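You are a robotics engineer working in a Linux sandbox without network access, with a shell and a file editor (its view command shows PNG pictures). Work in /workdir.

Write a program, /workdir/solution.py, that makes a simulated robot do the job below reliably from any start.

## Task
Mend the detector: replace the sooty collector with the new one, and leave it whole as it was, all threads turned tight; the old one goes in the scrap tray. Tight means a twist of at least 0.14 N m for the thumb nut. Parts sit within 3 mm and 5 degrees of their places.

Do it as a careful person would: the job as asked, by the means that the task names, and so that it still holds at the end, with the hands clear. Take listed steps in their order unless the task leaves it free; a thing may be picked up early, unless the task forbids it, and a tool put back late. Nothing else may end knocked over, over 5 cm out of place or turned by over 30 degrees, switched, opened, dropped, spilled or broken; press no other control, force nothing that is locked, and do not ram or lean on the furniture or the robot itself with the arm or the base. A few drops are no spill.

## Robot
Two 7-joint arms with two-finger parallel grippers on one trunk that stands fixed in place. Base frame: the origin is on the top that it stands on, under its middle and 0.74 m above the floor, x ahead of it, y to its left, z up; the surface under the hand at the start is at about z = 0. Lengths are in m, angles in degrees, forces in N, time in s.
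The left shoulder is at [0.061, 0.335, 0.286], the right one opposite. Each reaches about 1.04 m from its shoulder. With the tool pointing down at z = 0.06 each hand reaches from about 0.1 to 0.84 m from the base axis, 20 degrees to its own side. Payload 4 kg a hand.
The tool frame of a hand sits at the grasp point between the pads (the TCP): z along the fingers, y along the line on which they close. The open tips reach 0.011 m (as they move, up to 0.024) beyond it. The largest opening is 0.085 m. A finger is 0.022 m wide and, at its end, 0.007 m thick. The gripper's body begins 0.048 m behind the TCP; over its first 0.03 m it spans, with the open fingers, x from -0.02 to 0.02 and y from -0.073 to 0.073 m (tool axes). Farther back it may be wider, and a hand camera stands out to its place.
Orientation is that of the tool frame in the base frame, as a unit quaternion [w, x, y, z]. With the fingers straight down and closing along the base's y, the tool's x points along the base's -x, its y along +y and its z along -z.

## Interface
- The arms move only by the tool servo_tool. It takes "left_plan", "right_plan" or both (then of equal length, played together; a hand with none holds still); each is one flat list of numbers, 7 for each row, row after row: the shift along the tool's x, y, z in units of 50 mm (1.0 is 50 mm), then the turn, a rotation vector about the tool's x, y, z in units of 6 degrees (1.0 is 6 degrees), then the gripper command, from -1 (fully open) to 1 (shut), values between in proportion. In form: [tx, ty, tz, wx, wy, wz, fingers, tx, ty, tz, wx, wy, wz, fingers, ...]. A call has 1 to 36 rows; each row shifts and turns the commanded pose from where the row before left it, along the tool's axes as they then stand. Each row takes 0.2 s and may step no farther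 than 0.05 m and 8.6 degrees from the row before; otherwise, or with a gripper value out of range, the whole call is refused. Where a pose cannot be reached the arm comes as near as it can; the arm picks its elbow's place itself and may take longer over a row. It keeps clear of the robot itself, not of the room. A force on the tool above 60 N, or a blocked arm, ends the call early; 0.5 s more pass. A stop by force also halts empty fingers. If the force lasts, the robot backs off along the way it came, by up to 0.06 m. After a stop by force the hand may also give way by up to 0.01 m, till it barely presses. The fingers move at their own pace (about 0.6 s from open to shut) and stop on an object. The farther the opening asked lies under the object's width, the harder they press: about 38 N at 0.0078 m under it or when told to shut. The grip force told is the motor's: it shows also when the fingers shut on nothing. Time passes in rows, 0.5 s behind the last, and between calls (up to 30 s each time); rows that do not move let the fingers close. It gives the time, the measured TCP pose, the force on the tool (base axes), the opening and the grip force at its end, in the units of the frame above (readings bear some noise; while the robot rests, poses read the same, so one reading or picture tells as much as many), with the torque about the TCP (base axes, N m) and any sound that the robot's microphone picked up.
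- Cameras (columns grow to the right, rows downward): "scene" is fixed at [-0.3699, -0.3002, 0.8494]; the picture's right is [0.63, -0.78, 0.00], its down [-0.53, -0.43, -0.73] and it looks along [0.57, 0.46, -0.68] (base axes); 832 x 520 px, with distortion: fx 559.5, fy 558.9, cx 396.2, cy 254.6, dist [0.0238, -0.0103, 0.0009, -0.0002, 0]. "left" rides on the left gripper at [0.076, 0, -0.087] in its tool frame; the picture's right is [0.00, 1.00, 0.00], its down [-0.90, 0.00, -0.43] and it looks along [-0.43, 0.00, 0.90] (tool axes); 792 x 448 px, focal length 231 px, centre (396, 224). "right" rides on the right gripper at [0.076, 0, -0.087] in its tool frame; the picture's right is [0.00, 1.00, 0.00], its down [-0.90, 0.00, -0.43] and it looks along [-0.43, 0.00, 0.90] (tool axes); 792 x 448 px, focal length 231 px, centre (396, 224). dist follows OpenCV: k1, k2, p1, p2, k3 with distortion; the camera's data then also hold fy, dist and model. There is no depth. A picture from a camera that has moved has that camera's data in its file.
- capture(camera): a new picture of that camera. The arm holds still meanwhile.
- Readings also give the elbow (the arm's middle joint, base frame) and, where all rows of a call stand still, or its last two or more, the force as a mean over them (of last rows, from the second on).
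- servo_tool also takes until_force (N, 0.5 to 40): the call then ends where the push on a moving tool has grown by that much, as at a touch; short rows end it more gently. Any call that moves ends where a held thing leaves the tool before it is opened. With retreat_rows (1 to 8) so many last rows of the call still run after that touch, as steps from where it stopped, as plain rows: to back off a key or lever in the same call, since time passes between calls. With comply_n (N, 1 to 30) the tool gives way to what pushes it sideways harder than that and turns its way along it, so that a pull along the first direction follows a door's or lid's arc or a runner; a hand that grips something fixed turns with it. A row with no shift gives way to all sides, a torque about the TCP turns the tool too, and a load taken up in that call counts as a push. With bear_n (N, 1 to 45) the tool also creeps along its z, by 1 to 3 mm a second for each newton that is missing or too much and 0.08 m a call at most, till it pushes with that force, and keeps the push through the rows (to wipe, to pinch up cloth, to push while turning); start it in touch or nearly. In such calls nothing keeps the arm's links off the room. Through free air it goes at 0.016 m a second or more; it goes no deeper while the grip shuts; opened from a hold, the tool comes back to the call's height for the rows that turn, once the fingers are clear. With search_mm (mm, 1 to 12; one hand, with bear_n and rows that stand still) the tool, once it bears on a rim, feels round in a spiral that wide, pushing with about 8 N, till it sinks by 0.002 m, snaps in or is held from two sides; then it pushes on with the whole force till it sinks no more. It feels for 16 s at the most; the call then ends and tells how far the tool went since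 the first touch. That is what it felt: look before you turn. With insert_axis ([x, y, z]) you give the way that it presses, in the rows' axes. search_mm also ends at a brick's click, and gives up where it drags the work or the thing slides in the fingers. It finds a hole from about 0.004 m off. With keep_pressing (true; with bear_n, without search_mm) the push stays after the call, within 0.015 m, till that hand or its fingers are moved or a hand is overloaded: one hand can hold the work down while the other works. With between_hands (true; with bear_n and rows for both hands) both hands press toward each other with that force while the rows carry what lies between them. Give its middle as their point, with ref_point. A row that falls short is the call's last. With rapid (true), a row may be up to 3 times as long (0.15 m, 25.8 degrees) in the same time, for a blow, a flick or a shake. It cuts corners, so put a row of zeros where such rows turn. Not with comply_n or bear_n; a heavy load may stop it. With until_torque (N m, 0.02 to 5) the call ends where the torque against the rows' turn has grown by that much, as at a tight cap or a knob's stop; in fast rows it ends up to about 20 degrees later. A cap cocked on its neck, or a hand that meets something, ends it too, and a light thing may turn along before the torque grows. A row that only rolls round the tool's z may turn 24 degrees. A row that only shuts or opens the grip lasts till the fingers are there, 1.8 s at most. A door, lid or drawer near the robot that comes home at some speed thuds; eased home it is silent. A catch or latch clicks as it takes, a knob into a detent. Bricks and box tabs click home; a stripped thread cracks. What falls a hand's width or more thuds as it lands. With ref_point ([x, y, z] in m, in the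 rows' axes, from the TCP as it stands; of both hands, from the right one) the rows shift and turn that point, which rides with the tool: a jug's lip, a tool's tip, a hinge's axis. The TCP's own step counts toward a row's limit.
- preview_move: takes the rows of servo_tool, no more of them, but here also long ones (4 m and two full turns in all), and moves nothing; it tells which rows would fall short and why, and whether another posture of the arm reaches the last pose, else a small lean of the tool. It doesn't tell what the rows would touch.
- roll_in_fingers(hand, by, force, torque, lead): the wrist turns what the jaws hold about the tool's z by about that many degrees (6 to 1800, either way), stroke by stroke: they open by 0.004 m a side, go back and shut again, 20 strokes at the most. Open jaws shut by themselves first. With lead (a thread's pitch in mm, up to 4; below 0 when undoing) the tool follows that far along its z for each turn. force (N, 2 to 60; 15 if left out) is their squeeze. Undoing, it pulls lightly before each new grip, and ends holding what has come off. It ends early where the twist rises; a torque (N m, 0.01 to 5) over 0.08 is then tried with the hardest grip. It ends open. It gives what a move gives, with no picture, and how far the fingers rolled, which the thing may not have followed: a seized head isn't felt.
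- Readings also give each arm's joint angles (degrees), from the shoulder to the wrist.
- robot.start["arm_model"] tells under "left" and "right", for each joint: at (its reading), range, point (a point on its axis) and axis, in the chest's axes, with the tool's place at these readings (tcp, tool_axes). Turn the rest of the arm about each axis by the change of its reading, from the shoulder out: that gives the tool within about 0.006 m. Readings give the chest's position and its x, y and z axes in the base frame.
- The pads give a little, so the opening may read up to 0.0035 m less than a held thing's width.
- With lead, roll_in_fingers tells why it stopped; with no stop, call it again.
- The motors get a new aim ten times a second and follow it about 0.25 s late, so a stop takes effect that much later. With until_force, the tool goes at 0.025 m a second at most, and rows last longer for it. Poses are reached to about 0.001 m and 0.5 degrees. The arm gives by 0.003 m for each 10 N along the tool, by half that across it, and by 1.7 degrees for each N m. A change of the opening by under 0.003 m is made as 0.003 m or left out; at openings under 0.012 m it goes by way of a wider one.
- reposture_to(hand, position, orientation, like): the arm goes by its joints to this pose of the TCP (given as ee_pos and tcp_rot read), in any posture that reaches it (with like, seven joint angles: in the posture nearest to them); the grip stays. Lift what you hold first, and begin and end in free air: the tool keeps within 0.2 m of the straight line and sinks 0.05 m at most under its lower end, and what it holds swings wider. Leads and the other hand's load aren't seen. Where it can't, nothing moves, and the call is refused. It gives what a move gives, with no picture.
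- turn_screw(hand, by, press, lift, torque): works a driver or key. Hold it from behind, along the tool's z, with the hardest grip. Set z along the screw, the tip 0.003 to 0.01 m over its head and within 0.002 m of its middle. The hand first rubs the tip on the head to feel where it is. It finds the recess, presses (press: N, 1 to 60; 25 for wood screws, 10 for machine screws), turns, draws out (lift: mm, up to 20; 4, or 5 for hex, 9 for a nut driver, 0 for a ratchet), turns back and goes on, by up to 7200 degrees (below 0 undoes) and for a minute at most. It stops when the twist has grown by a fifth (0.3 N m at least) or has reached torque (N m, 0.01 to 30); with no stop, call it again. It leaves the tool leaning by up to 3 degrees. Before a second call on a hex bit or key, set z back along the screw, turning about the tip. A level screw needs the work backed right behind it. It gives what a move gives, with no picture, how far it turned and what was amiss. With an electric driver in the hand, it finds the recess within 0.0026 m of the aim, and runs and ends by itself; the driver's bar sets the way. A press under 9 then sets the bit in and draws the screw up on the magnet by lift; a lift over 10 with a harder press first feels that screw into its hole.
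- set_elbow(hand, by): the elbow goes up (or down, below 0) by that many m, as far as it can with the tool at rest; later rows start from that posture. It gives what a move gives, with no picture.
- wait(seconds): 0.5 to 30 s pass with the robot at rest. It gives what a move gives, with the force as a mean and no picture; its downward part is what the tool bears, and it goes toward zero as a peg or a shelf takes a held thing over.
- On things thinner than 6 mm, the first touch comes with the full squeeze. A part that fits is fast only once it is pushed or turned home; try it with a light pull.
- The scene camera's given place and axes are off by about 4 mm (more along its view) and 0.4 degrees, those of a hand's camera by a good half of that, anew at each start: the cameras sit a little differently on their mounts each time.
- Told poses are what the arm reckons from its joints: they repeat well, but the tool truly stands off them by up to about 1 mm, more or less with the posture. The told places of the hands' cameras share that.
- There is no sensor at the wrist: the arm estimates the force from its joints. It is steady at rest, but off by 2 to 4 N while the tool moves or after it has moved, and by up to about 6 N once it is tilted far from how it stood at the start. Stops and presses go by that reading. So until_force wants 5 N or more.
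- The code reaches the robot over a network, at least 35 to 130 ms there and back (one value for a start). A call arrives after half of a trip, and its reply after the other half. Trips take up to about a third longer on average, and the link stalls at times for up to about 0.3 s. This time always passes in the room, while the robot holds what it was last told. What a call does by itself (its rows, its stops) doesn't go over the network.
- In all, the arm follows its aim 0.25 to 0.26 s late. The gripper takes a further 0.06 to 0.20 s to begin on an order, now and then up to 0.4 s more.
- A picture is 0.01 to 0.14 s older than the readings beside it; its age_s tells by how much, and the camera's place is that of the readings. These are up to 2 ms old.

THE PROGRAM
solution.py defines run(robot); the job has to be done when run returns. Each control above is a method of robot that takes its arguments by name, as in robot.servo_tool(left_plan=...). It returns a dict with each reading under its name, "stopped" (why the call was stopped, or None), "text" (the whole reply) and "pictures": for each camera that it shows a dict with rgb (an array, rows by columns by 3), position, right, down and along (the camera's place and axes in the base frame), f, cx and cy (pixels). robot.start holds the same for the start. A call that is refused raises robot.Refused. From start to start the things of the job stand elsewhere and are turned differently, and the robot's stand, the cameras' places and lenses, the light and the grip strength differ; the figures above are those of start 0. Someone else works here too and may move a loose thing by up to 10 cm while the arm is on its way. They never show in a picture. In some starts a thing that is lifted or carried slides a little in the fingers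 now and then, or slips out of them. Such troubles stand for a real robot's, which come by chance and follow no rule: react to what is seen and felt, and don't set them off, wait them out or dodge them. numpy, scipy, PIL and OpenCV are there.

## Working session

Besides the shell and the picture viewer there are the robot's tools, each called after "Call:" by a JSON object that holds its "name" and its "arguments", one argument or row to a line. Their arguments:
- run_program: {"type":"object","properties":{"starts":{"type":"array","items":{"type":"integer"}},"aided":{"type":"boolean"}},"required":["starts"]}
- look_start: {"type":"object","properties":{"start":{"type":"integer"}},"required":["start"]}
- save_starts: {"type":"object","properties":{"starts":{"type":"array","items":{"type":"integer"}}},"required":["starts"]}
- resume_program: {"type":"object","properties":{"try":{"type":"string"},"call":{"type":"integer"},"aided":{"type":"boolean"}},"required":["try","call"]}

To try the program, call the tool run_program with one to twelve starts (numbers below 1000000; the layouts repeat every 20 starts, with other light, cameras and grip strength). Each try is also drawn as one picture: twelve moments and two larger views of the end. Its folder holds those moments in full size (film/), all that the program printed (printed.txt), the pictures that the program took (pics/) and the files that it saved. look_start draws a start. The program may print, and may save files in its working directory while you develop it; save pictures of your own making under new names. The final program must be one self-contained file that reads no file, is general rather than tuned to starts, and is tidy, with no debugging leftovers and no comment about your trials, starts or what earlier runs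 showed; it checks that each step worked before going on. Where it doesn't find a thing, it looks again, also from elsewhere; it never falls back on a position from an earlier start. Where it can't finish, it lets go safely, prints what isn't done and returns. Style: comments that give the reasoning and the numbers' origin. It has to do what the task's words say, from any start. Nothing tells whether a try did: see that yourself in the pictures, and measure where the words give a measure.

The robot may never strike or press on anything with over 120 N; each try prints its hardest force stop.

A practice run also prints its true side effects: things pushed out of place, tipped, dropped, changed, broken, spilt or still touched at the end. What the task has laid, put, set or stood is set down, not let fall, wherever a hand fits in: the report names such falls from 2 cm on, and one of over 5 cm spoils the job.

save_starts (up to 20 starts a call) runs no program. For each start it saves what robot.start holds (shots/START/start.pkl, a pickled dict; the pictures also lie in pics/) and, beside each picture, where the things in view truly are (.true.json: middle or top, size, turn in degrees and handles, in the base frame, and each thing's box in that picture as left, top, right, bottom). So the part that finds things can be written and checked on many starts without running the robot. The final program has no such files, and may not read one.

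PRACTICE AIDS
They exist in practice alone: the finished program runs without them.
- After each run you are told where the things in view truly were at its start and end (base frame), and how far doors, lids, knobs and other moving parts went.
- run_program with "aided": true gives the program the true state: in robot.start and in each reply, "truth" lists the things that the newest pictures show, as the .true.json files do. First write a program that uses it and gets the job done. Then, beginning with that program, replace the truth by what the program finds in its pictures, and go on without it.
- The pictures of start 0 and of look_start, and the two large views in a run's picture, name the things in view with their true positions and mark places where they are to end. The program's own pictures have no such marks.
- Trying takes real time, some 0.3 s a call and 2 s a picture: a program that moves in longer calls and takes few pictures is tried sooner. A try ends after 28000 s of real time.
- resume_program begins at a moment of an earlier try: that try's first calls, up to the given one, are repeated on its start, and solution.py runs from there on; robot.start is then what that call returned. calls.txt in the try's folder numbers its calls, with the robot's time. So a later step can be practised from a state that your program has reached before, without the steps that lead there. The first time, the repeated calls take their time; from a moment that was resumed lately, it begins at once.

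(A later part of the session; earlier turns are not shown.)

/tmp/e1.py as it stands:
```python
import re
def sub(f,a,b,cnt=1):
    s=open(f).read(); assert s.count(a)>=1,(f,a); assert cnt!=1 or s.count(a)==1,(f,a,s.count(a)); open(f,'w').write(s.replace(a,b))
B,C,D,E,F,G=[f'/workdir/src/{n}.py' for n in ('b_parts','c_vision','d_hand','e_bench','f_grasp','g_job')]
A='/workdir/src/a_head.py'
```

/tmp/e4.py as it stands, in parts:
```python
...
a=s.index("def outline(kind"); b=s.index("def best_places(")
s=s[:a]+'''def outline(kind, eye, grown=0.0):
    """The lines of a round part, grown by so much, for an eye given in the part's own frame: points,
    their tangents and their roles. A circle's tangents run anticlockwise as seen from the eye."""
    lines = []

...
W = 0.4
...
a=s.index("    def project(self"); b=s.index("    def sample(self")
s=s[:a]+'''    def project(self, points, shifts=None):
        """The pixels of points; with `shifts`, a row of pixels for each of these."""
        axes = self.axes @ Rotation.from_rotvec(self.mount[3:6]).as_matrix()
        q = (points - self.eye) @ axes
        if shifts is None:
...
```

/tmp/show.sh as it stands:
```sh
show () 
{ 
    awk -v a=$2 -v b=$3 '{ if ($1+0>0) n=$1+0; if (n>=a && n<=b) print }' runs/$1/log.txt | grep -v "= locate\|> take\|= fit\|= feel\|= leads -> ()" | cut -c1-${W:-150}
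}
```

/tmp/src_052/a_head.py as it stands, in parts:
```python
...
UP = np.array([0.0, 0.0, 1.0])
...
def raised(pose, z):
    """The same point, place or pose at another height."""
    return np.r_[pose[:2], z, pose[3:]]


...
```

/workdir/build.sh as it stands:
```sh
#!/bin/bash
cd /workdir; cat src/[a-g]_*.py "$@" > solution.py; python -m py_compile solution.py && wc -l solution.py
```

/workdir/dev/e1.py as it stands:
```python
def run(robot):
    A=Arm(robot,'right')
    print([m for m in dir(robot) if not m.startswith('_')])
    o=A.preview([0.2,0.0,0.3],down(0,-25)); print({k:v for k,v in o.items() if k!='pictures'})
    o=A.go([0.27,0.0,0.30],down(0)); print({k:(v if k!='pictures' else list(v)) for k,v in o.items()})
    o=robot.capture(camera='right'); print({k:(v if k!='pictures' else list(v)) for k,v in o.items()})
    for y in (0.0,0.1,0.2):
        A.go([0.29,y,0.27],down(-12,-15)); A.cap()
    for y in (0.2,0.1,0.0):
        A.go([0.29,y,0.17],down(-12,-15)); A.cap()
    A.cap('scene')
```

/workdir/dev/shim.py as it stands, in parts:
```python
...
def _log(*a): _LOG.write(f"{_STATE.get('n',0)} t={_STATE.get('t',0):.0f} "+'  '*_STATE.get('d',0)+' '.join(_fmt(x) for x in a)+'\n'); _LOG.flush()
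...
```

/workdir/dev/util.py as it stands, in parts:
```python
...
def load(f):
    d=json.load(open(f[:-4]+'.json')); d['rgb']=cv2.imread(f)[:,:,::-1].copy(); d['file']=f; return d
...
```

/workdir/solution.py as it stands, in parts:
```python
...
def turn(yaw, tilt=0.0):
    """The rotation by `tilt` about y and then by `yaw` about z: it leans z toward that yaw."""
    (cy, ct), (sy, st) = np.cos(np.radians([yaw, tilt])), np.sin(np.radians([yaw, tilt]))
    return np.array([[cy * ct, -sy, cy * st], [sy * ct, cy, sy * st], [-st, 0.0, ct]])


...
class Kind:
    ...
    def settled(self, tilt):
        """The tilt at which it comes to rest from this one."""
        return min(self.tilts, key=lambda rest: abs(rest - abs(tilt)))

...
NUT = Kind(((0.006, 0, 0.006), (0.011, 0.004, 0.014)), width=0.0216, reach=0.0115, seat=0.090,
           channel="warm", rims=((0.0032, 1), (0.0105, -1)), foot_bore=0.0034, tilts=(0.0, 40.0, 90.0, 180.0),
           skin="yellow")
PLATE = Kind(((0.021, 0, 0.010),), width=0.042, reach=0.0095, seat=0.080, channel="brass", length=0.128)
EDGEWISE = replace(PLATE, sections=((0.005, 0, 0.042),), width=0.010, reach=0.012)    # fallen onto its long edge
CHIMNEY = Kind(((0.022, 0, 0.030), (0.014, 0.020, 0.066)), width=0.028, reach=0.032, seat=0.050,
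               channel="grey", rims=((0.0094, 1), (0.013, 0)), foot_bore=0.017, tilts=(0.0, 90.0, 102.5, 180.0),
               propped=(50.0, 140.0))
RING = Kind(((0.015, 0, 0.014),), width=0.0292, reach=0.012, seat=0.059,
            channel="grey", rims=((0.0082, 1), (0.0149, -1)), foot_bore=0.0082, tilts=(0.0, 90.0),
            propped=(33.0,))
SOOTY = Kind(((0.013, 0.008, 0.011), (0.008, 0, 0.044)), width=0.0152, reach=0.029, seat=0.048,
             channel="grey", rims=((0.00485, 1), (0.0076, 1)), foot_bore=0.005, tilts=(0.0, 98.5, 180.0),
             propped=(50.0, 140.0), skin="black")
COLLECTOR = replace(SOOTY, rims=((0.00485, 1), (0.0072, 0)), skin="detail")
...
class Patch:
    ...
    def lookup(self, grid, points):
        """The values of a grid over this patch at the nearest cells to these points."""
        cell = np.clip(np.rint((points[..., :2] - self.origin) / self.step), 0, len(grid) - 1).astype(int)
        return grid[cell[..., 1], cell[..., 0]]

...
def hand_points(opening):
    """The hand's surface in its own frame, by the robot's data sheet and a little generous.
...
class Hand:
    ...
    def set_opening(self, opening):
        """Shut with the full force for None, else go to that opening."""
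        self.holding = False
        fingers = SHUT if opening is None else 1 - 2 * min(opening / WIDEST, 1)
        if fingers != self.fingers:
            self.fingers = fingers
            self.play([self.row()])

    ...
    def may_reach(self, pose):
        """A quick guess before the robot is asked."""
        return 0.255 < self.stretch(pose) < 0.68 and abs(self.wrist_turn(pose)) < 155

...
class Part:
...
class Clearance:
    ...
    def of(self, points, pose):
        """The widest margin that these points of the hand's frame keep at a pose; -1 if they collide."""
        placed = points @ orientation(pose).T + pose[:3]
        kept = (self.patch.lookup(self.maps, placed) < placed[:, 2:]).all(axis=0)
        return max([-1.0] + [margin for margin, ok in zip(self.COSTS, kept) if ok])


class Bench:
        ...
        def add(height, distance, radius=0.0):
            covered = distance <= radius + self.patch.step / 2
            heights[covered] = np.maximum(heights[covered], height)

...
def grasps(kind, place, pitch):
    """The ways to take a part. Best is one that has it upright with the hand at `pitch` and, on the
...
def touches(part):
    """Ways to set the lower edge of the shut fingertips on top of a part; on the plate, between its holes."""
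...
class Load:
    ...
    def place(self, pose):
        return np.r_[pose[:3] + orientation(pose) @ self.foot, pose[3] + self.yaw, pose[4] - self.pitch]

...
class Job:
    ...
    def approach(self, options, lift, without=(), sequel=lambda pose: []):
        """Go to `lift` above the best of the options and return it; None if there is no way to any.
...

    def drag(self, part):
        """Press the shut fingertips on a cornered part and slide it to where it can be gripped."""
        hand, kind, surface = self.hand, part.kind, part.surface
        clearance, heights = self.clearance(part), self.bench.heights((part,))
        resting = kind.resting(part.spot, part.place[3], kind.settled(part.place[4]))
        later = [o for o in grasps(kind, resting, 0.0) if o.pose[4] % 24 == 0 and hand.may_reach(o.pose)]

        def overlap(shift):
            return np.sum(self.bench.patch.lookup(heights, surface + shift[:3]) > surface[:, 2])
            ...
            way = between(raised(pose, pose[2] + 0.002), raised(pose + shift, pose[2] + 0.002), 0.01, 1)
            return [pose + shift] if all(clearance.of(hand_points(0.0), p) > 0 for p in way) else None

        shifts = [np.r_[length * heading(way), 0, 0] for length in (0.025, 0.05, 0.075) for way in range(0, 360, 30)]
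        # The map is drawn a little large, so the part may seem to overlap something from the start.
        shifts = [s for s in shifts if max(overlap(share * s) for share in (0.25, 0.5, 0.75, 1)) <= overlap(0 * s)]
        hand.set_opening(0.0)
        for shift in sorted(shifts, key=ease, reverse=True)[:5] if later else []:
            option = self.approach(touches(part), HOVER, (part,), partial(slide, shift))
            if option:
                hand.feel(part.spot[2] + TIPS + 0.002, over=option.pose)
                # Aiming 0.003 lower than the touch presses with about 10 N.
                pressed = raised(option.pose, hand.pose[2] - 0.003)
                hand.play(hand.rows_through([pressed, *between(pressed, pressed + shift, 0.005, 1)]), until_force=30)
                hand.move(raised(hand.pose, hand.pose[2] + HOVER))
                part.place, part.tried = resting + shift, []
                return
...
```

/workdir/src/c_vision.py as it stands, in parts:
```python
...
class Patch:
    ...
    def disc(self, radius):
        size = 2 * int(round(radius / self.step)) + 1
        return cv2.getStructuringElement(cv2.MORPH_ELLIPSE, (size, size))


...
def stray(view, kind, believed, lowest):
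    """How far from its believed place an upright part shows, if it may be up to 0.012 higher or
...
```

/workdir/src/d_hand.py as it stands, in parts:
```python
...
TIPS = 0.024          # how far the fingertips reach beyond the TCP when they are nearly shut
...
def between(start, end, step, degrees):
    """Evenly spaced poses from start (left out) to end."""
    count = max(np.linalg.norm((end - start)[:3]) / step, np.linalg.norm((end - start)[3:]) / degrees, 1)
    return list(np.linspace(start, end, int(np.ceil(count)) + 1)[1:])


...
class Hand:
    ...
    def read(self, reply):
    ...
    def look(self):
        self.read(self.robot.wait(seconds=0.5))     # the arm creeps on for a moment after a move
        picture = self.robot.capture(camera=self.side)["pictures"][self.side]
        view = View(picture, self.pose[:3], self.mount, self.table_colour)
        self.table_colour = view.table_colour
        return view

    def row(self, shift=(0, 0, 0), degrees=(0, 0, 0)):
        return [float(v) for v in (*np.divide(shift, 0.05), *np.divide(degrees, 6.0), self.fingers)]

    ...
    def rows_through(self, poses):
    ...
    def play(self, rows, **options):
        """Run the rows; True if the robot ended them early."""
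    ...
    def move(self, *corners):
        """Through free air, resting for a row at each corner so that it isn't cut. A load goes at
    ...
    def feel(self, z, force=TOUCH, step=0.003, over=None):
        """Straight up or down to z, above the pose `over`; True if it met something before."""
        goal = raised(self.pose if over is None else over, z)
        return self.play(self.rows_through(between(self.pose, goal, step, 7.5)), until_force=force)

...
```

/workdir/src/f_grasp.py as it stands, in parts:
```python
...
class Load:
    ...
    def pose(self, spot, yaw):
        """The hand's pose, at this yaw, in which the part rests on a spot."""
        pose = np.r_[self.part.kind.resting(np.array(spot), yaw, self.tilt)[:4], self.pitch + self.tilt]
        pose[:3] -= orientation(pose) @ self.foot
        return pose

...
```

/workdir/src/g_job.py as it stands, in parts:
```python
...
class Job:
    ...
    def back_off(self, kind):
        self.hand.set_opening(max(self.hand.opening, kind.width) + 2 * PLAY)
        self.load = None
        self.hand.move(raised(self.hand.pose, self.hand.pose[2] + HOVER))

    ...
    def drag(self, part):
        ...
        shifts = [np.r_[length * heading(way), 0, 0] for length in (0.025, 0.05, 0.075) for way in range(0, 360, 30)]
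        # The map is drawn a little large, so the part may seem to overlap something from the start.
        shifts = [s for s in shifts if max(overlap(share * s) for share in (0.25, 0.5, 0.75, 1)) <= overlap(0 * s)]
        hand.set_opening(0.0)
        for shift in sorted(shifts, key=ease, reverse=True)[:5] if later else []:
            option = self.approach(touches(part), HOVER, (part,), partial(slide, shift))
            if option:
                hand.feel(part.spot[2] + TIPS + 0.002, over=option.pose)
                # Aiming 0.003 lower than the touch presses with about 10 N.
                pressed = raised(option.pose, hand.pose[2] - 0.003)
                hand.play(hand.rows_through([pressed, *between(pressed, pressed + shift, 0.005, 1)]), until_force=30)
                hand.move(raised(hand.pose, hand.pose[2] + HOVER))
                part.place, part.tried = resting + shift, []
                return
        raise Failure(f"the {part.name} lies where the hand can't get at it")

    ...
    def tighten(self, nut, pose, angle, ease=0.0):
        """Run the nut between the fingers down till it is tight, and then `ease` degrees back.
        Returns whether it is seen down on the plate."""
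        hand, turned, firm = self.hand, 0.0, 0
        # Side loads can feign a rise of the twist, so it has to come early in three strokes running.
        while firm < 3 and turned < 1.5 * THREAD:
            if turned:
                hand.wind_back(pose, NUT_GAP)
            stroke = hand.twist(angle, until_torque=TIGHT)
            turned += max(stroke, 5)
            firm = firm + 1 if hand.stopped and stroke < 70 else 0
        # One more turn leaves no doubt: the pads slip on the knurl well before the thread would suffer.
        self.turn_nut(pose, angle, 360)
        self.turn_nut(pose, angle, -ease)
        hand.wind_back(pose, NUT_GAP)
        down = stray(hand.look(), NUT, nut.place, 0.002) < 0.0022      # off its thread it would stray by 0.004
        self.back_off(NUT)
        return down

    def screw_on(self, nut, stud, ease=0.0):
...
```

```bash
cd /workdir; cat > /tmp/x.py <<'E'
exec(open('/tmp/e1.py').read())
sub(G,'''                # Aiming 0.003 lower than the touch presses with about 10 N.
                pressed = raised(option.pose, hand.pose[2] - 0.003)
                hand.play(hand.rows_through([pressed, *between(pressed, pressed + shift, 0.005, 1)]), until_force=30)
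''','''                # A second at rest lets the push build up; 12 N is twice what the estimate of it may be off.
                rows = [hand.row()] * 5 + hand.rows_through(between(hand.pose, hand.pose + shift, 0.005, 1))
                hand.play(rows, bear_n=12, insert_axis=(-UP @ hand.axes).tolist())
''')
E
python /tmp/x.py; python dev/again.py 059_start422 213;  python dev/again.py 059_start422 212 1; ./build.sh dev/shim.py /tmp/res.py
```

```text
{101: ('take', 'second thumb nut'), 172: ('take', 'clamp plate'), 185: ('search', 'clamp plate'), 193: ('take', 'clamp plate'), 200: ('search', 'clamp plate'), 212: ('take', 'clamp plate'), 222: ('search', 'clamp plate'), 236: ('take', 'clamp plate')}
('take', 'clamp plate')
2111 solution.py
```

Call:
{"name": "resume_program", "arguments": {
  "try": "059_start422",
  "call": 212,
  "aided": true
}}

```text
start 422: the program ran to its end; ended at 715 s after 123 calls; force stops 0; side effects: none; picture: runs/060_start422/film.png
truly, at the start (base frame, m): new collector middle [0.182, -0.018, 0.022], turned 170.0 degrees; detector chimney middle [0.138, 0.135, 0.083], turned -90.0 degrees; clamp plate middle [0.138, 0.135, 0.085], turned -90.0 degrees; thumb nut middle [0.138, 0.185, 0.097], turned -90.0 degrees; thumb nut middle [0.138, 0.085, 0.097], turned -90.0 degrees; scrap tray top [0.118, -0.165, 0.004], turned -90.0 degrees; leaflet middle [0.337, 0.163, 0.133], turned -86.0 degrees
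truly, at the end (base frame, m): 
Stopped while taking off the clamp plate: the clamp plate lies where the hand can't get at it.
Not done: taking off the clamp plate.
```

```bash
cd /workdir; grep -v "preview\|= leads\|= locate\|= fit" runs/060_start422/log.txt | cut -c1-170 | grep -v "approach -> None\|confirm" | head -70
```

```text
212 t=0 STEP taking off the clamp plate
          T 
212 t=0 > carry clamp plate
212 t=0   > take clamp plate 0.000
213 t=434     ! reach_for Cornered found no clear way to the clamp plate
213 t=434   ! take Cornered found no clear way to the clamp plate
219 t=450   = approach -> O(3.9 [0.2238 0.0685 0.0364 -180.0 24.0] t0 g0) 
220 t=454   = feel 0.026 -> True 39.600 
222 t=458   > search clamp plate
226 t=464     = approach -> O(0.0 [0.1936 0.1013 0.2200 -180.0 0.0] t0 g0) 
230 t=473       = approach -> O(1.4 [0.1904 0.0574 0.0901 -120.0 15.0] t0 g0) 
234 t=480       = approach -> O(1.4 [0.2137 0.1008 0.1031 0.0 -15.0] t0 g0) 
236 t=482       = sight -> True clamp plate [0.2167 0.1018 -0.0000 94.6 0.0] 
          T clamp[0.216, 0.103, 0.005]y-85.0t180 
236 t=482   > take clamp plate 0.000
237 t=484     ! reach_for Cornered found no clear way to the clamp plate
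237 t=484   ! take Cornered found no clear way to the clamp plate
240 t=493   = approach -> O(2.3 [0.2214 0.0440 0.0340 0.0 0.0] t0 g0) 
241 t=497   = feel 0.026 -> True 33.200 
243 t=501   > search clamp plate
245 t=506     = approach -> O(0.0 [0.2383 0.0643 0.2200 -30.0 0.0] t0 g0) 
249 t=515       = approach -> O(1.4 [0.2171 0.0783 0.1031 -30.0 -15.0] t0 g0) 
253 t=522       = approach -> O(0.8 [0.1975 0.0408 0.0611 -120.0 15.0] t0 g0) 
255 t=523       = sight -> True clamp plate [0.2170 0.0779 -0.0000 93.9 0.0] 
          T clamp[0.216, 0.08, 0.005]y-86.0t180 
255 t=523   > take clamp plate 0.000
256 t=525     ! reach_for Cornered found no clear way to the clamp plate
256 t=525   ! take Cornered found no clear way to the clamp plate
259 t=538   = approach -> O(1.2 [0.2190 0.0479 0.0340 0.0 0.0] t0 g0) 
260 t=543   = feel 0.026 -> True 33.400 
262 t=546   > search clamp plate
264 t=551     = approach -> O(0.0 [0.2386 0.0404 0.2200 -30.0 0.0] t0 g0) 
268 t=559       = approach -> O(1.4 [0.2160 0.0564 0.1031 -30.0 -15.0] t0 g0) 
272 t=566       = approach -> O(0.8 [0.1964 0.0189 0.0611 -120.0 15.0] t0 g0) 
274 t=567       = sight -> True clamp plate [0.2162 0.0557 -0.0000 93.9 0.0] 
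          T clamp[0.216, 0.057, 0.005]y-86.0t180 
274 t=567   > take clamp plate 0.000
275 t=569     ! reach_for Cornered found no clear way to the clamp plate
275 t=569   ! take Cornered found no clear way to the clamp plate
278 t=581   = approach -> O(1.2 [0.2182 0.0258 0.0340 0.0 0.0] t0 g0) 
279 t=585   = feel 0.026 -> True 33.200 
281 t=589   > search clamp plate
283 t=594     = approach -> O(0.0 [0.2379 0.0682 0.2200 -30.0 0.0] t0 g0) 
287 t=602       = approach -> O(1.4 [0.2150 0.0821 0.1031 -30.0 -15.0] t0 g0) 
291 t=609       = approach -> O(1.4 [0.1915 0.0379 0.0901 -120.0 15.0] t0 g0) 
293 t=610       = sight -> True clamp plate [0.2162 0.0801 -0.0000 94.0 0.0] 
          T clamp[0.216, 0.081, 0.005]y-86.0t180 
293 t=610   > take clamp plate 0.000
294 t=612     ! reach_for Cornered found no clear way to the clamp plate
294 t=612   ! take Cornered found no clear way to the clamp plate
297 t=624   = approach -> O(1.2 [0.2183 0.0502 0.0340 0.0 0.0] t0 g0) 
298 t=629   = feel 0.026 -> True 33.100 
300 t=633   > search clamp plate
302 t=638     = approach -> O(0.0 [0.2379 0.0426 0.2200 -30.0 0.0] t0 g0) 
306 t=646       = approach -> O(0.6 [0.2393 0.0598 0.1000 0.0 0.0] t0 g0) 
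310 t=655       = approach -> O(0.8 [0.1932 0.0232 0.0611 -120.0 15.0] t0 g0) 
312 t=656       = sight -> True clamp plate [0.2152 0.0584 -0.0000 93.6 0.0] 
          T clamp[0.215, 0.06, 0.005]y-86.0t180 
312 t=656   > take clamp plate 0.000
313 t=658     ! reach_for Cornered found no clear way to the clamp plate
313 t=658   ! take Cornered found no clear way to the clamp plate
316 t=670   = approach -> O(1.2 [0.2171 0.0284 0.0340 0.0 0.0] t0 g0) 
317 t=674   = feel 0.026 -> True 33.200 
319 t=678   > search clamp plate
321 t=683     = approach -> O(0.0 [0.2369 0.0709 0.2200 -30.0 0.0] t0 g0) 
325 t=692       = approach -> O(1.4 [0.2143 0.0821 0.1031 -30.0 -15.0] t0 g0) 
329 t=699       = approach -> O(1.4 [0.1908 0.0379 0.0901 -120.0 15.0] t0 g0) 
331 t=700       = sight -> True clamp plate [0.2152 0.0811 -0.0000 93.7 0.0] 
          T clamp[0.215, 0.083, 0.005]y-86.0t180 
331 t=700   > take clamp plate 0.000
```

```bash
cd /workdir; cp -r src /tmp/src_059; cat > /tmp/x.py <<'E'
exec(open('/tmp/e1.py').read())
s=open(G).read()
i=s.index('    def drag(self, part):'); j=s.index('            option = self.approach(touches(part)')
s=s[:i]+'''    def ways_out(self, part, resting):
        """Straight shifts, the best first, that begin a way to where a cornered part can be gripped."""
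        bench, clearance, surface = self.bench, self.clearance(part), part.surface
        heights, room, stride = bench.heights((part,)), bench.room(part).clip(0, 0.03), 0.025
        later = [o for o in grasps(part.kind, resting, 0.0) if o.pose[4] % 24 == 0 and self.hand.may_reach(o.pose)]

        def shift(cell):
            return np.r_[turn(part.place[3])[:, :2] @ cell * stride, 0, 0]

        def overlap(cell):
            return np.sum(bench.patch.lookup(heights, surface + shift(cell)[:3]) > surface[:, 2])

        # Breadth first over a grid along the part, till two steps past the first cell with room for a grasp.
        ways, seen, ranked, longest = [[(0, 0)]], {(0, 0)}, [], 14
        for way in ways if later else []:
            margins = [clearance.of(hand_points(o.gap), o.pose + shift(way[-1])) for o in later]
            if len(way) > 1 and max(margins) > 0:
                ease = np.mean(np.maximum(margins, 0)) + max(margins) - 0.02 * stride * len(way)
                ranked.append((ease + bench.patch.lookup(room, part.spot + shift(way[-1])[:3]) / 2, way))
                longest = min(longest, len(way) + 2) if max(margins) >= 0.007 else longest
            for step in sorted(product((0, -1, 1), repeat=2), key=np.count_nonzero):
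                cell, half = (tuple(way[-1] + share * np.array(step)) for share in (1, 0.5))
                # The map is drawn a little large, so the part may seem to overlap something from the start.
                if len(way) < longest and cell not in seen and max(overlap(cell), overlap(half)) <= overlap((0, 0)):
                    seen.add(cell)
                    ways.append(way + [cell])
        legs = [cell for _, way in sorted(ranked, reverse=True) for count, cell in list(enumerate(way))[:0:-1]
                if cell == tuple(count * np.array(way[1]))]
        return [shift(cell) for cell in dict.fromkeys(legs)]

    def drag(self, part):
        """Press the shut fingertips on a cornered part and slide it toward where it can be gripped."""
        hand, kind, clearance = self.hand, part.kind, self.clearance(part)
        resting = kind.resting(part.spot, part.place[3], kind.settled(part.place[4]))

        def slide(shift, pose):
            way = between(raised(pose, pose[2] + 0.002), raised(pose + shift, pose[2] + 0.002), 0.01, 1)
            return [pose + shift] if all(clearance.of(hand_points(0.0), p) > 0 for p in way) else None

        hand.set_opening(0.0)
        for shift in self.ways_out(part, resting)[:10]:
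'''+s[j:]
open(G,'w').write(s)
E
python /tmp/x.py; ./build.sh; cat > /tmp/st.py <<'E'
import sys,pickle,zlib,time; sys.path.insert(0,'/workdir')
from solution import *
KINDS=dict(NUT=NUT,PLATE=PLATE,EDGEWISE=EDGEWISE,CHIMNEY=CHIMNEY,RING=RING,SOOTY=SOOTY,COLLECTOR=COLLECTOR)
def restore(run,call):
    ST=pickle.loads(zlib.decompress(pickle.load(open(f'/workdir/runs/{run}/states.pkl','rb'))[call]))
    self=Job.__new__(Job); self.side,self.idle=ST['side'],ST['idle']; self.load=self.came_from=None; self.bumps=0
    h=self.hand=Hand.__new__(Hand); vars(h).update(ST['hand'])
    b=self.bench=Bench(ST['bench']['centre'],ST['bench']['yaw']); vars(b).update(ST['bench'])
    b.parts=[Part(**dict(p,kind=KINDS[p['kind']])) for p in ST['parts']]
    *self.nuts, self.plate, self.chimney, self.ring, self.old, self.new = b.parts
    return self
E
cat > /tmp/t2.py <<'E'
exec(open('/tmp/st.py').read())
j=restore('059_start422',212); p=j.plate
for k in range(5):
    t=time.time(); W=j.ways_out(p,p.place.copy()); print(p.place.round(3),round(time.time()-t,1),[w[:2].round(3).tolist() for w in W[:10]])
    if not W: break
    p.place=p.place+W[0]
E
python /tmp/t2.py
```

```text
1988 solution.py
[ 0.219  0.126 -0.    94.861  0.   ] 0.9 []
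```

```bash
cd /workdir; cat > /tmp/t3.py <<'E'
exec(open('/tmp/st.py').read())
j=restore('059_start422',212); p=j.plate; b=j.bench
h=b.heights((p,)); im=cv2.applyColorMap(np.uint8(np.clip(np.sqrt(h/0.3),0,1)*255),cv2.COLORMAP_JET)
c=np.rint((p.surface[:,:2]-b.patch.origin)/b.patch.step).astype(int); im[c[:,1],c[:,0]]=255
im=im[200:520,180:420]; cv2.imwrite('/tmp/a.png',cv2.resize(im[::-1],None,fx=2.5,fy=2.5,interpolation=0))
s=p.surface
for y in range(-8,9): print(y,[int(np.sum(b.patch.lookup(h,s+turn(p.place[3])[:,:2]@(y,x)*0.025)>s[:,2])) for x in (-1,-0.2,0,0.2,0.4,1,2)])
print([(o.pose.round(3).tolist(),j.hand.may_reach(o.pose)) for o in grasps(PLATE,p.place,0.0) if o.pose[4]==0])
E
python /tmp/t3.py
```

```text
-8 [62, 18, 10, 0, 0, 12, 28]
-7 [88, 23, 13, 0, 0, 12, 28]
-6 [111, 29, 14, 0, 0, 12, 20]
-5 [130, 35, 15, 0, 0, 12, 20]
-4 [135, 38, 14, 0, 0, 12, 42]
-3 [134, 37, 12, 0, 2, 14, 64]
-2 [135, 38, 12, 0, 4, 16, 82]
-1 [133, 36, 14, 2, 6, 30, 116]
0 [136, 39, 15, 2, 6, 38, 146]
1 [136, 39, 16, 2, 6, 44, 160]
2 [134, 37, 13, 4, 6, 40, 144]
3 [132, 35, 9, 4, 4, 30, 110]
4 [128, 32, 3, 4, 6, 24, 80]
5 [121, 29, 0, 0, 0, 6, 42]
6 [121, 29, 0, 0, 0, 0, 12]
7 [117, 25, 0, 0, 0, 0, 0]
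8 [98, 16, 0, 0, 0, 0, 0]
[([0.219, 0.126, 0.024, -265.139, 0.0], np.False_), ([0.219, 0.126, 0.024, -85.139, 0.0], np.True_), ([0.219, 0.126, 0.024, 94.861, 0.0], np.True_), ([0.219, 0.126, 0.024, 274.861, 0.0], np.False_), ([0.219, 0.126, 0.024, 454.861, 0.0], np.False_)]
```

View /tmp/a.png

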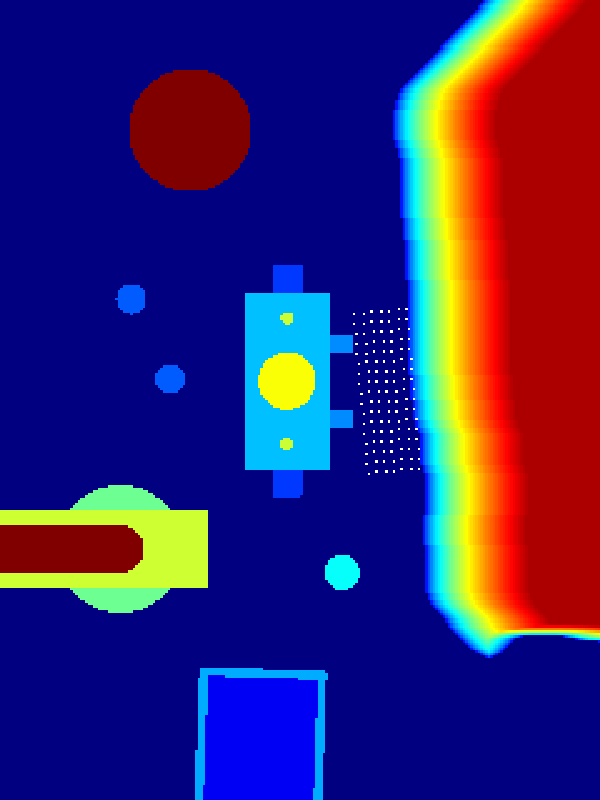

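```bash
cd /workdir; cat > /tmp/x.py <<'E'
exec(open('/tmp/e1.py').read())
sub(G,'''        heights, room, stride = bench.heights((part,)), bench.room(part).clip(0, 0.03), 0.025
''','''        # The map is drawn a little large, and a part may graze things or lean on one from the start.
        heights = cv2.erode(bench.heights((part,)), bench.patch.disc(0.004))
        room, stride = bench.room(part).clip(0, 0.03), 0.025
''')
sub(G,'''                # The map is drawn a little large, so the part may seem to overlap something from the start.
''','')
E
python /tmp/x.py; ./build.sh; python /tmp/t2.py
```

```text
1989 solution.py
[ 0.219  0.126 -0.    94.861  0.   ] 1.0 [[-0.025, 0.299], [-0.023, 0.274], [-0.021, 0.249], [-0.019, 0.224], [-0.017, 0.199], [-0.015, 0.174], [-0.013, 0.149], [-0.011, 0.125], [-0.008, 0.1], [-0.006, 0.075]]
[ 0.193  0.425 -0.    94.861  0.   ] 0.9 [[-0.002, 0.025], [-0.004, 0.05], [-0.006, 0.075], [-0.008, 0.1], [-0.027, 0.023]]
[ 0.191  0.45  -0.    94.861  0.   ] 0.9 [[-0.027, 0.023], [-0.002, 0.025], [-0.004, 0.05], [-0.006, 0.075], [-0.025, -0.002], [0.046, 0.054], [0.023, 0.027], [0.068, 0.081]]
[ 0.164  0.473 -0.    94.861  0.   ] 0.9 []
```

```bash
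cd /workdir; cat > /tmp/x.py <<'E'
exec(open('/tmp/e1.py').read())
sub(G,'''        later = [o for o in grasps(part.kind, resting, 0.0) if o.pose[4] % 24 == 0 and self.hand.may_reach(o.pose)]

        def shift(cell):''','''        later = [o for o in grasps(part.kind, resting, 0.0) if o.pose[4] % 24 == 0]

        def shift(cell):''')
sub(G,'''        for way in ways if later else []:
            margins = [clearance.of(hand_points(o.gap), o.pose + shift(way[-1])) for o in later]
            if len(way) > 1 and max(margins) > 0:
                ease = np.mean(np.maximum(margins, 0)) + max(margins) - 0.02 * stride * len(way)
                ranked.append((ease + bench.patch.lookup(room, part.spot + shift(way[-1])[:3]) / 2, way))
''','''        for way in ways:
            moved = shift(way[-1])
            margins = [clearance.of(hand_points(o.gap), o.pose + moved) for o in later
                       if self.hand.may_reach(o.pose + moved)]
            if len(way) > 1 and max(margins, default=0) > 0:
                ease = np.mean(np.maximum(margins, 0)) + max(margins) - 0.02 * stride * len(way)
                ranked.append((ease + bench.patch.lookup(room, part.spot + moved[:3]) / 2, way))
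''')
E
python /tmp/x.py; ./build.sh; python /tmp/t2.py
```

```text
1991 solution.py
[ 0.219  0.126 -0.    94.861  0.   ] 1.0 [[-0.025, 0.299], [-0.023, 0.274], [-0.021, 0.249], [-0.019, 0.224], [-0.017, 0.199], [-0.015, 0.174], [-0.013, 0.149], [-0.011, 0.125], [-0.008, 0.1], [-0.006, 0.075]]
[ 0.193  0.425 -0.    94.861  0.   ] 1.1 [[-0.05, -0.004], [-0.025, -0.002], [-0.299, -0.025], [-0.274, -0.023], [-0.249, -0.021], [-0.224, -0.019], [-0.027, 0.023], [-0.002, 0.025]]
[ 0.143  0.421 -0.    94.861  0.   ] 1.1 [[-0.054, 0.046], [-0.027, 0.023], [0.023, 0.027], [0.025, 0.002]]
[ 8.9000e-02  4.6700e-01 -0.0000e+00  9.4861e+01  0.0000e+00] 1.0 [[-0.174, -0.015], [-0.149, -0.013], [-0.125, -0.011], [-0.1, -0.008], [-0.075, -0.006], [-0.05, -0.004], [-0.025, -0.002], [-0.199, -0.017], [0.05, 0.004], [0.025, 0.002]]
[-8.5000e-02  4.5200e-01 -0.0000e+00  9.4861e+01  0.0000e+00] 1.0 [[-0.025, -0.002], [-0.023, -0.027], [0.002, -0.025], [-0.05, -0.004], [-0.046, -0.054], [-0.075, -0.006], [-0.068, -0.081], [0.004, -0.05], [0.025, 0.002], [0.006, -0.075]]
```

```bash
cd /workdir; cat > /tmp/t3.py <<'E'
exec(open('/tmp/st.py').read())
j=restore('059_start422',212); p=j.plate; b=j.bench
h=cv2.erode(b.heights((p,)),b.patch.disc(0.004)); s=p.surface; c=j.clearance(p)
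later=[o for o in grasps(PLATE,p.place,0.0) if o.pose[4]%24==0]
for y in range(-13,14):
    sh=lambda x:np.r_[turn(p.place[3])[:,:2]@(y,x)*0.025,0,0]
    print(y,[int(np.sum(b.patch.lookup(h,s+sh(x)[:3])>s[:,2])) for x in (-1,0,1,2)],[max([c.of(hand_points(o.gap),o.pose+sh(x)) for o in later if j.hand.may_reach(o.pose+sh(x))],default=-9) for x in (-1,0,1,2)])
E
python /tmp/t3.py
```

```text
-13 [0, 0, 0, 0] [0.015, 0.002, 0.007, -1.0]
-12 [0, 0, 0, 0] [0.004, -1.0, 0.007, -1.0]
-11 [0, 0, 0, 0] [-1.0, 0.004, 0.007, -1.0]
-10 [6, 0, 0, 0] [-1.0, 0.0, 0.004, -1.0]
-9 [29, 1, 0, 0] [-1.0, 0.0, 0.002, -1.0]
-8 [54, 1, 6, 12] [-1.0, -1.0, 0.0, 0.004]
-7 [77, 0, 8, 14] [-1.0, -1.0, -1.0, -1.0]
-6 [95, 0, 8, 12] [-1.0, -1.0, -1.0, -1.0]
-5 [111, 0, 8, 12] [-1.0, -1.0, -1.0, 0.004]
-4 [115, 0, 6, 30] [-1.0, -1.0, 0.0, 0.004]
-3 [114, 0, 6, 48] [-1.0, -1.0, 0.0, -1.0]
-2 [114, 0, 4, 66] [-1.0, -1.0, -1.0, -1.0]
-1 [114, 0, 10, 96] [-1.0, -1.0, -1.0, -1.0]
0 [115, 0, 14, 118] [-1.0, -1.0, -1.0, -1.0]
1 [117, 0, 14, 126] [-1.0, -1.0, -1.0, -1.0]
2 [115, 0, 14, 110] [-1.0, -1.0, -1.0, -1.0]
3 [110, 0, 14, 86] [-1.0, -1.0, -1.0, -1.0]
4 [105, 0, 12, 58] [-1.0, -1.0, -1.0, -1.0]
5 [102, 0, 6, 34] [-1.0, -1.0, 0.0, -1.0]
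6 [102, 0, 0, 10] [-1.0, -1.0, 0.0, 0.002]
7 [97, 0, 0, 0] [-1.0, -1.0, 0.0, -1.0]
8 [79, 0, 0, 0] [-1.0, -1.0, 0.0, -1.0]
9 [60, 0, 0, 0] [-1.0, -1.0, -1.0, -1.0]
10 [41, 0, 0, 0] [-1.0, -1.0, -1.0, -1.0]
11 [24, 0, 0, 0] [-1.0, -1.0, -1.0, -1.0]
12 [6, 0, 0, 0] [-1.0, -1.0, -1.0, -1.0]
13 [0, 0, 0, 0] [0.0, 0.004, 0.004, -1.0]
```

```bash
cd /workdir; cat > /tmp/x.py <<'E'
exec(open('/tmp/e1.py').read())
sub(G,'''            return np.sum(bench.patch.lookup(heights, surface + shift(cell)[:3]) > surface[:, 2])
''','''            return np.mean(bench.patch.lookup(heights, surface + shift(cell)[:3]) > surface[:, 2])
''')
sub(G,'''        ways, seen, ranked, longest = [[(0, 0)]], {(0, 0)}, [], 14
''','''        ways, seen, ranked, longest, allowed = [[(0, 0)]], {(0, 0)}, [], 14, overlap((0, 0)) + 0.015
''')
sub(G,'''max(overlap(cell), overlap(half)) <= overlap((0, 0)):''','''max(overlap(cell), overlap(half)) < allowed:''')
sub(G,'''        for shift in self.ways_out(part, resting)[:10]:''','''        for shift in self.ways_out(part, resting)[:15]:''')
E
python /tmp/x.py; ./build.sh; python /tmp/t2.py; python dev/again.py 059_start422 212 1; ./build.sh dev/shim.py /tmp/res.py
```

```text
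1991 solution.py
[ 0.219  0.126 -0.    94.861  0.   ] 1.0 [[0.025, -0.299], [0.023, -0.274], [0.021, -0.249], [0.019, -0.224], [0.017, -0.199], [0.015, -0.174], [0.013, -0.149], [0.011, -0.125], [0.008, -0.1], [0.006, -0.075]]
[ 0.244 -0.173 -0.    94.861  0.   ] 0.9 [[0.006, -0.075], [0.004, -0.05], [0.002, -0.025], [0.081, -0.068], [0.054, -0.046], [0.027, -0.023], [0.025, 0.002], [0.05, 0.004], [-0.023, -0.027], [-0.025, -0.002]]
[ 0.25  -0.247 -0.    94.861  0.   ] 0.9 [[0.025, 0.002], [0.002, -0.025], [0.027, -0.023], [0.05, 0.004], [0.075, 0.006], [0.054, -0.046], [0.081, -0.068], [-0.002, 0.025], [0.046, 0.054], [0.023, 0.027]]
[ 0.275 -0.245 -0.    94.861  0.   ] 0.9 [[-0.025, -0.002], [0.025, 0.002], [-0.023, -0.027], [0.002, -0.025], [0.027, -0.023], [0.004, -0.05], [0.05, 0.004], [0.054, -0.046], [0.023, 0.027], [0.081, -0.068]]
[ 0.25  -0.247 -0.    94.861  0.   ] 0.9 [[0.025, 0.002], [0.002, -0.025], [0.027, -0.023], [0.05, 0.004], [0.075, 0.006], [0.054, -0.046], [0.081, -0.068], [-0.002, 0.025], [0.046, 0.054], [0.023, 0.027]]
('take', 'clamp plate')
2131 solution.py
```

Call:
{"name": "resume_program", "arguments": {
  "try": "059_start422",
  "call": 212,
  "aided": true
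}}

```text
start 422: the program ran to its end; ended at 589 s after 84 calls; force stops 0; side effects: none; picture: runs/061_start422/film.png
truly, at the start (base frame, m): new collector middle [0.182, -0.018, 0.022], turned 170.0 degrees; detector chimney middle [0.138, 0.135, 0.083], turned -90.0 degrees; clamp plate middle [0.138, 0.135, 0.085], turned -90.0 degrees; thumb nut middle [0.138, 0.185, 0.097], turned -90.0 degrees; thumb nut middle [0.138, 0.085, 0.097], turned -90.0 degrees; scrap tray top [0.118, -0.165, 0.004], turned -90.0 degrees; leaflet middle [0.337, 0.163, 0.133], turned -86.0 degrees
truly, at the end (base frame, m): new collector middle [0.182, -0.018, 0.022], turned 170.0 degrees; detector chimney middle [0.138, 0.135, 0.083], turned -90.0 degrees; clamp plate middle [0.319, -0.168, 0.005], turned -60.0 degrees; thumb nut middle [0.012, 0.201, 0.007], turned -48.0 degrees; thumb nut middle [0.045, 0.137, 0.007], turned 19.0 degrees; scrap tray top [0.118, -0.165, 0.004], turned -90.0 degrees; scrap tray middle [0.118, -0.165, 0.013], turned -90.0 degrees; leaflet middle [0.338, 0.163, 0.133], turned -86.0 degrees
The collector is replaced, both nuts are tight and the old collector is in the tray.
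```

```bash
cd /workdir; grep -v "preview\|= leads\|= locate\|= fit" runs/061_start422/log.txt | cut -c1-170 | grep -v "approach -> None\|confirm" | head -50
```

```text
212 t=0 STEP taking off the clamp plate
          T 
212 t=0 > carry clamp plate
212 t=0   > take clamp plate 0.000
213 t=434     ! reach_for Cornered found no clear way to the clamp plate
213 t=434   ! take Cornered found no clear way to the clamp plate
219 t=458   = approach -> O(3.9 [0.2238 0.0685 0.0364 -180.0 24.0] t0 g0) 
220 t=462   = feel 0.026 -> True 39.300 
222 t=467   > search clamp plate
226 t=473     = approach -> O(0.0 [0.1978 0.0765 0.2200 -180.0 0.0] t0 g0) 
230 t=481       = approach -> O(1.4 [0.1970 0.0347 0.0901 -120.0 15.0] t0 g0) 
234 t=489       = approach -> O(1.4 [0.2203 0.0780 0.1031 0.0 -15.0] t0 g0) 
236 t=490       = sight -> True clamp plate [0.2213 0.0789 -0.0000 94.4 0.0] 
          T clamp[0.221, 0.08, 0.005]y-85.0t180 
236 t=490   > take clamp plate 0.000
237 t=492     ! reach_for Cornered found no clear way to the clamp plate
237 t=492   ! take Cornered found no clear way to the clamp plate
257 t=508   = approach -> O(1.2 [0.2237 0.0490 0.0340 0.0 0.0] t0 g0) 
258 t=513   = feel 0.026 -> True 33.100 
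260    reply ['right hand out of reach, approached as far as the arm can: row 18 (row 18: joint 4 at its end (1 is at the shoulder); short by 0.003 m and 0.0 degrees)']
261 t=526   > search clamp plate
263 t=531     = approach -> O(0.0 [0.2531 -0.1920 0.2200 -60.0 0.0] t0 g0) 
267 t=539       = approach -> O(0.8 [0.2779 -0.1798 0.0611 -30.0 15.0] t0 g0) 
271 t=548       = approach -> O(0.8 [0.2353 -0.1587 0.0741 -180.0 -15.0] t0 g0) 
273 t=548       = sight -> True clamp plate [0.2336 -0.1602 0.0000 93.8 0.0] 
          T clamp[0.24, -0.159, 0.005]y-86.0t180 
273 t=548   > take clamp plate 0.000
276 t=556     = approach -> O(4.2 [0.2333 -0.1557 0.0263 -266.2 12.0] t0 g60) 
278 t=558     = sight -> True clamp plate [0.2397 -0.1593 0.0000 93.7 0.0] 
          T clamp[0.24, -0.159, 0.005]y-86.0t180 
280 t=561     = approach -> O(0.0 [0.2397 -0.1593 0.0245 -266.3 0.0] t0 g60) 
282 t=562     = sight -> True clamp plate [0.2395 -0.1586 -0.0000 93.7 0.0] 
          T clamp[0.24, -0.159, 0.005]y-86.0t180 
284 t=566     = feel 0.024 -> False 24.700 
286 t=567     = reach_for -> (O(0.0 [0.2395 -0.1586 0.0245 -266.3 0.0] t0 g60) True) clamp plate [0.2394 -0.1584 -0.0004 93.7 0.0] cpu3
288 t=570     = grip -> None 42.100 [-0.0005 0.0000 0.0253] 0.011 0.000 True 
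289 t=572     = feel 0.040 -> False 39.600 
289 t=572   > park 0.000
291 t=576     = approach -> O(3.4 [0.3183 -0.1685 0.0253 -240.0 0.0] t0 g60) 
292 t=578     = feel 0.010 -> True 24.800 
294 t=580     = set_down [0.3183 -0.1685 0.0253 -240.0 0.0] -> None [0.3185 -0.1687 0.0749 -240.1 -0.1] 
294 t=580 > withdraw
296 t=589   = feel 0.250 -> False 249.900 
END T new c[0.182, -0.018, 0.022]y170.0t0 detec[0.138, 0.135, 0.083]y-90.0t0 clamp[0.319, -0.168, 0.005]y-60.0t180 thumb[0.012, 0.201, 0.007]y-48.0t0 scrap[0.118, -0.165,
```

```bash
cd /workdir; ./build.sh dev/shim.py; . /tmp/show.sh; W=170 show 059_start438 395 560 | grep -v "preview\|= leads\|= approach\|twist" | head -60; echo; W=170 show 059_start435 392 410 | grep -v "preview\|= leads\|twist" | head -30
```

```text
2114 solution.py
402    reply ['stopped in row 6 (right hand): the torque grew by the amount asked; the commanded pose is now the measured one']
406    reply ['stopped in row 4 (right hand): the torque grew by the amount asked; the commanded pose is now the measured one']
414    reply ['stopped in row 3 (right hand): the torque grew by the amount asked; the commanded pose is now the measured one']
418    reply ['stopped in row 2 (right hand): the torque grew by the amount asked; the commanded pose is now the measured one']
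422    reply ['stopped in row 3 (right hand): the torque grew by the amount asked; the commanded pose is now the measured one']
439 t=815     stray mm 2.354 K0.0216 0.002
441 t=818   < tighten -> False 
441 t=818   > search first thumb nut
441 t=818     > confirm first thumb nut [0.1374 0.0839 0.0990 0.0 0.0]
449 t=830       = sight -> True first thumb nut [0.1378 0.0847 0.0900 0.0 0.0] 
          T thumb[0.238, 0.216, 0.007]y-72.0t0 thumb[0.138, 0.085, 0.097]y-43.0t0 
449 t=830     < confirm -> (True (V V)) 
449 t=830     > unscrew first thumb nut
449 t=830       > sweep [0.1374 0.0839 0.0900 90.2 0.0]
451 t=830       < sweep -> ([0.1374 0.0839 0.1165 29.2 0.0] 188.000) 
458 t=844       = reach_for -> (O(0.0 [0.1374 0.0839 0.1165 -158.8 0.0] t0 g40) False) first thumb nut [0.1374 0.0839 0.0900 90.2 0.0] 
521 t=967   > sweep [0.1374 0.0839]
523 t=967   < sweep -> ([0.1374 0.0839 0.1165 50.3 0.0] 188.000) 
523 t=967   > fit_on [0.1374 0.0839 0.0960] ((0 50.263))
523 t=967   < fit_on -> False 
523 t=967   > park 0.000
528 t=980     = set_down [0.0460 0.1360 0.0265 0.0 0.0] -> None [0.0455 0.1360 0.0777 0.1 0.0] 
533 t=985     = sight -> True first thumb nut [0.0462 0.1355 0.0000 0.1 0.0] 
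          T thumb[0.238, 0.216, 0.007]y-72.0t0 thumb[0.046, 0.136, 0.007]y-154.0t0 
537 t=991     = reach_for -> (O(0.0 [0.0462 0.1355 0.0265 0.1 0.0] t0 g40) True) first thumb nut [0.0460 0.1358 0.0006 0.1 0.0] cpu4
539 t=994     = grip -> None 22.000 [-0.0004 0.0000 0.0262] 0.344 0.000 True 
540 t=995   > sweep [0.1374 0.0839]
542 t=995   < sweep -> ([0.1374 0.0839 0.1165 46.8 0.0] 188.000) 
542 t=995   > fit_on [0.1374 0.0839 0.0960] ((0 46.793))
546 t=1003     stray mm 0.592 K0.0216 0.011
546 t=1003     = load_stray 0.011 -> 0.001 [0.1367 0.0824 0.1185 46.8 -0.2] 
          T thumb[0.238, 0.216, 0.007]y-72.0t0 thumb[0.136, 0.082, 0.125]y-107.0t2 
551 t=1008     stray mm 1.383 K0.0216 0
551 t=1008     = load_stray 0 -> 0.001 [0.1378 0.0849 0.0962 46.7 -0.0] 
          T thumb[0.238, 0.216, 0.007]y-72.0t0 thumb[0.138, 0.085, 0.103]y-112.0t0 
551 t=1008   < fit_on -> True 
551 t=1008   > tighten first thumb nut [0.1374 0.0839 0.1165 46.8 0.0] 188.000 150.000

393 t=679     = grip -> None 29.300 [-0.0002 0.0000 0.0264] 0.051 0.000 True 
394 t=681   > fit_on [0.0374 0.1346 0.0590] list49
396 t=688     = approach -> O(0.0 [0.0376 0.1345 0.1224 -195.2 0.1] t0 g47) 
398 t=689     stray mm 0.615 K0.0292 0.012
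398 t=689     = load_stray 0.012 -> 0.001 [0.0384 0.1336 0.1118 -194.8 -0.4] 
          T insul[0.038, 0.135, 0.049]y-91.0t0 insul[0.038, 0.134, 0.119]y-92.0t0 
403    reply ['the right tool went since the first touch: [-0.0002, 0.0, -0.0314]', 'stopped in row 2 (right hand): it sank and bears again, or is held from two sides; th
405 t=699     stray mm 1.225 K0.0152 0
405 t=699   < fit_on -> True 
407 t=702 STEP fitting the chimney
          T insul[0.038, 0.136, 0.049]y-92.0t0 new c[0.038, 0.136, 0.07]y103.0t0 insul[0.038, 0.136, 0.066]y-92.0t0 detec[0.127, 0.233, 0.033]y150.0t0 clamp[0.142, -0.071
407 t=702 > carry chimney f
410 t=707     = approach -> O(0.0 [0.1255 0.2322 0.0580 -210.3 0.0] t0 g46) 
```

```bash
cd /workdir; grep -h "stray mm .* K0.0216 0.002" runs/04[4-9]*/log.txt runs/05*/log.txt | awk '{print $5}' | sort -n | awk '{a[NR]=$1} END{print NR; for(i=1;i<=10;i++) printf "%s ", a[int(NR*i/10)]; print ""; for(i=NR-12;i<=NR;i++) printf "%s ", a[i]; print ""}'; grep "stray mm .* K0.0216 0.002" runs/059_start438/log.txt; grep -h "= calibrate" runs/059*/log.txt | cut -c1-200;  grep -h "stray mm .* K0.0216 0$" runs/04[4-9]*/log.txt runs/05*/log.txt | awk '{print $5}' | sort -n | awk '{a[NR]=$1} END{print NR; for(i=1;i<=10;i++) printf "%s ", a[int(NR*i/10)]; print ""; for(i=NR-12;i<=NR;i++) printf "%s ", a[i]; print ""}'
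```

```text
107
0.096 0.152 0.221 0.261 0.303 0.369 0.450 0.514 0.716 2.354 
0.674 0.716 0.746 0.755 0.769 0.784 0.922 0.937 1.054 1.816 1.856 2.164 2.354 
439 t=815     stray mm 2.354 K0.0216 0.002
629 t=1159     stray mm 2.164 K0.0216 0.002
740 t=1362     stray mm 1.856 K0.0216 0.002
773 t=1405   stray mm 1.816 K0.0216 0.002
21 t=34 = calibrate -> ([0.0379 0.0857 0.0377 0.2 0.0 0.1] 0.747) 
21 t=35 = calibrate -> ([0.1382 0.0844 0.1386 0.2 0.1 0.1] 0.975) 
21 t=44 = calibrate -> ([0.1382 0.0352 0.1382 0.1 0.1 0.1] 0.970) 
21 t=36 = calibrate -> ([0.1381 0.0847 0.1383 0.2 0.1 0.1] 0.973) 
21 t=34 = calibrate -> ([0.1384 0.0857 0.1381 0.2 0.1 0.1] 0.954) 
21 t=36 = calibrate -> ([0.1377 0.0849 0.1379 0.2 0.1 0.1] 0.981) 
21 t=36 = calibrate -> ([0.1379 0.1352 0.1379 0.2 0.1 0.2] 0.931) 
21 t=37 = calibrate -> ([0.1386 0.0344 0.1382 0.1 0.1 0.1] 0.964) 
21 t=37 = calibrate -> ([0.0372 0.0846 0.0376 0.2 0.0 0.1] 0.964) 
21 t=35 = calibrate -> ([0.1381 0.1349 0.1377 0.2 0.1 0.2] 0.970) 
21 t=36 = calibrate -> ([0.1374 0.0839 0.1370 0.2 0.1 0.1] 0.917) 
21 t=37 = calibrate -> ([0.0624 -0.1851 0.0623 -0.1 0.1 -0.1] 0.949) 
73
0.100 0.187 0.236 0.282 0.349 0.404 0.469 0.562 0.638 1.383 
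0.587 0.590 0.593 0.610 0.638 0.674 0.776 0.828 0.838 0.852 0.925 0.980 1.383 
```

```bash
cd /workdir; cat > /tmp/x.py <<'E'
exec(open('/tmp/e1.py').read())
sub(G,'''        down = stray(hand.look(), NUT, nut.place, 0.002) < 0.0022      # off its thread it would stray by 0.004
        self.back_off(NUT)
        return down
''','''        seen = stray(hand.look(), NUT, nut.place, 0.002) < 0.002      # off its thread it would stray by 0.004
        self.back_off(NUT)
        return seen or self.feels_down()

    def feels_down(self):
        """Whether the shut fingertips meet the nut below them at the height of a tight one."""
        hand, above, top = self.hand, self.hand.pose, NUT.seat + NUT.height + TIPS
        hand.set_opening(0.0)
        hand.move(raised(above, top + 0.012))
        down = hand.feel(top - 0.004) and abs(hand.pose[2] - top) < 0.003      # a loose one stands 0.006 higher
        hand.move(above)
        return down
''')
sub(G,'''Returns whether it is seen down on the plate."""''','''Returns whether it is down on the plate."""''')
E
python /tmp/x.py; python dev/again.py 059_start438 0; python dev/again.py 059_start438 740;
```

```text
{29: ('take', 'first thumb nut'), 101: ('take', 'second thumb nut')}
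{631: ('take', 'second thumb nut'), 742: ('step', 'tightening the first nut'), 775: ('step', 'checking the scrap tray')}
```

```bash
cd /workdir; cat > /tmp/extra.py <<'E'

_ti=Job.tighten
def _ti2(self,*a):
    o=_ti(self,*a)
    if a[3:] and a[3]: _log('FEELS',self.feels_down())
    return o
Job.tighten=_ti2
E
./build.sh dev/shim.py /tmp/extra.py; awk 'length>120' src/*.py
```

```text
2130 solution.py
```

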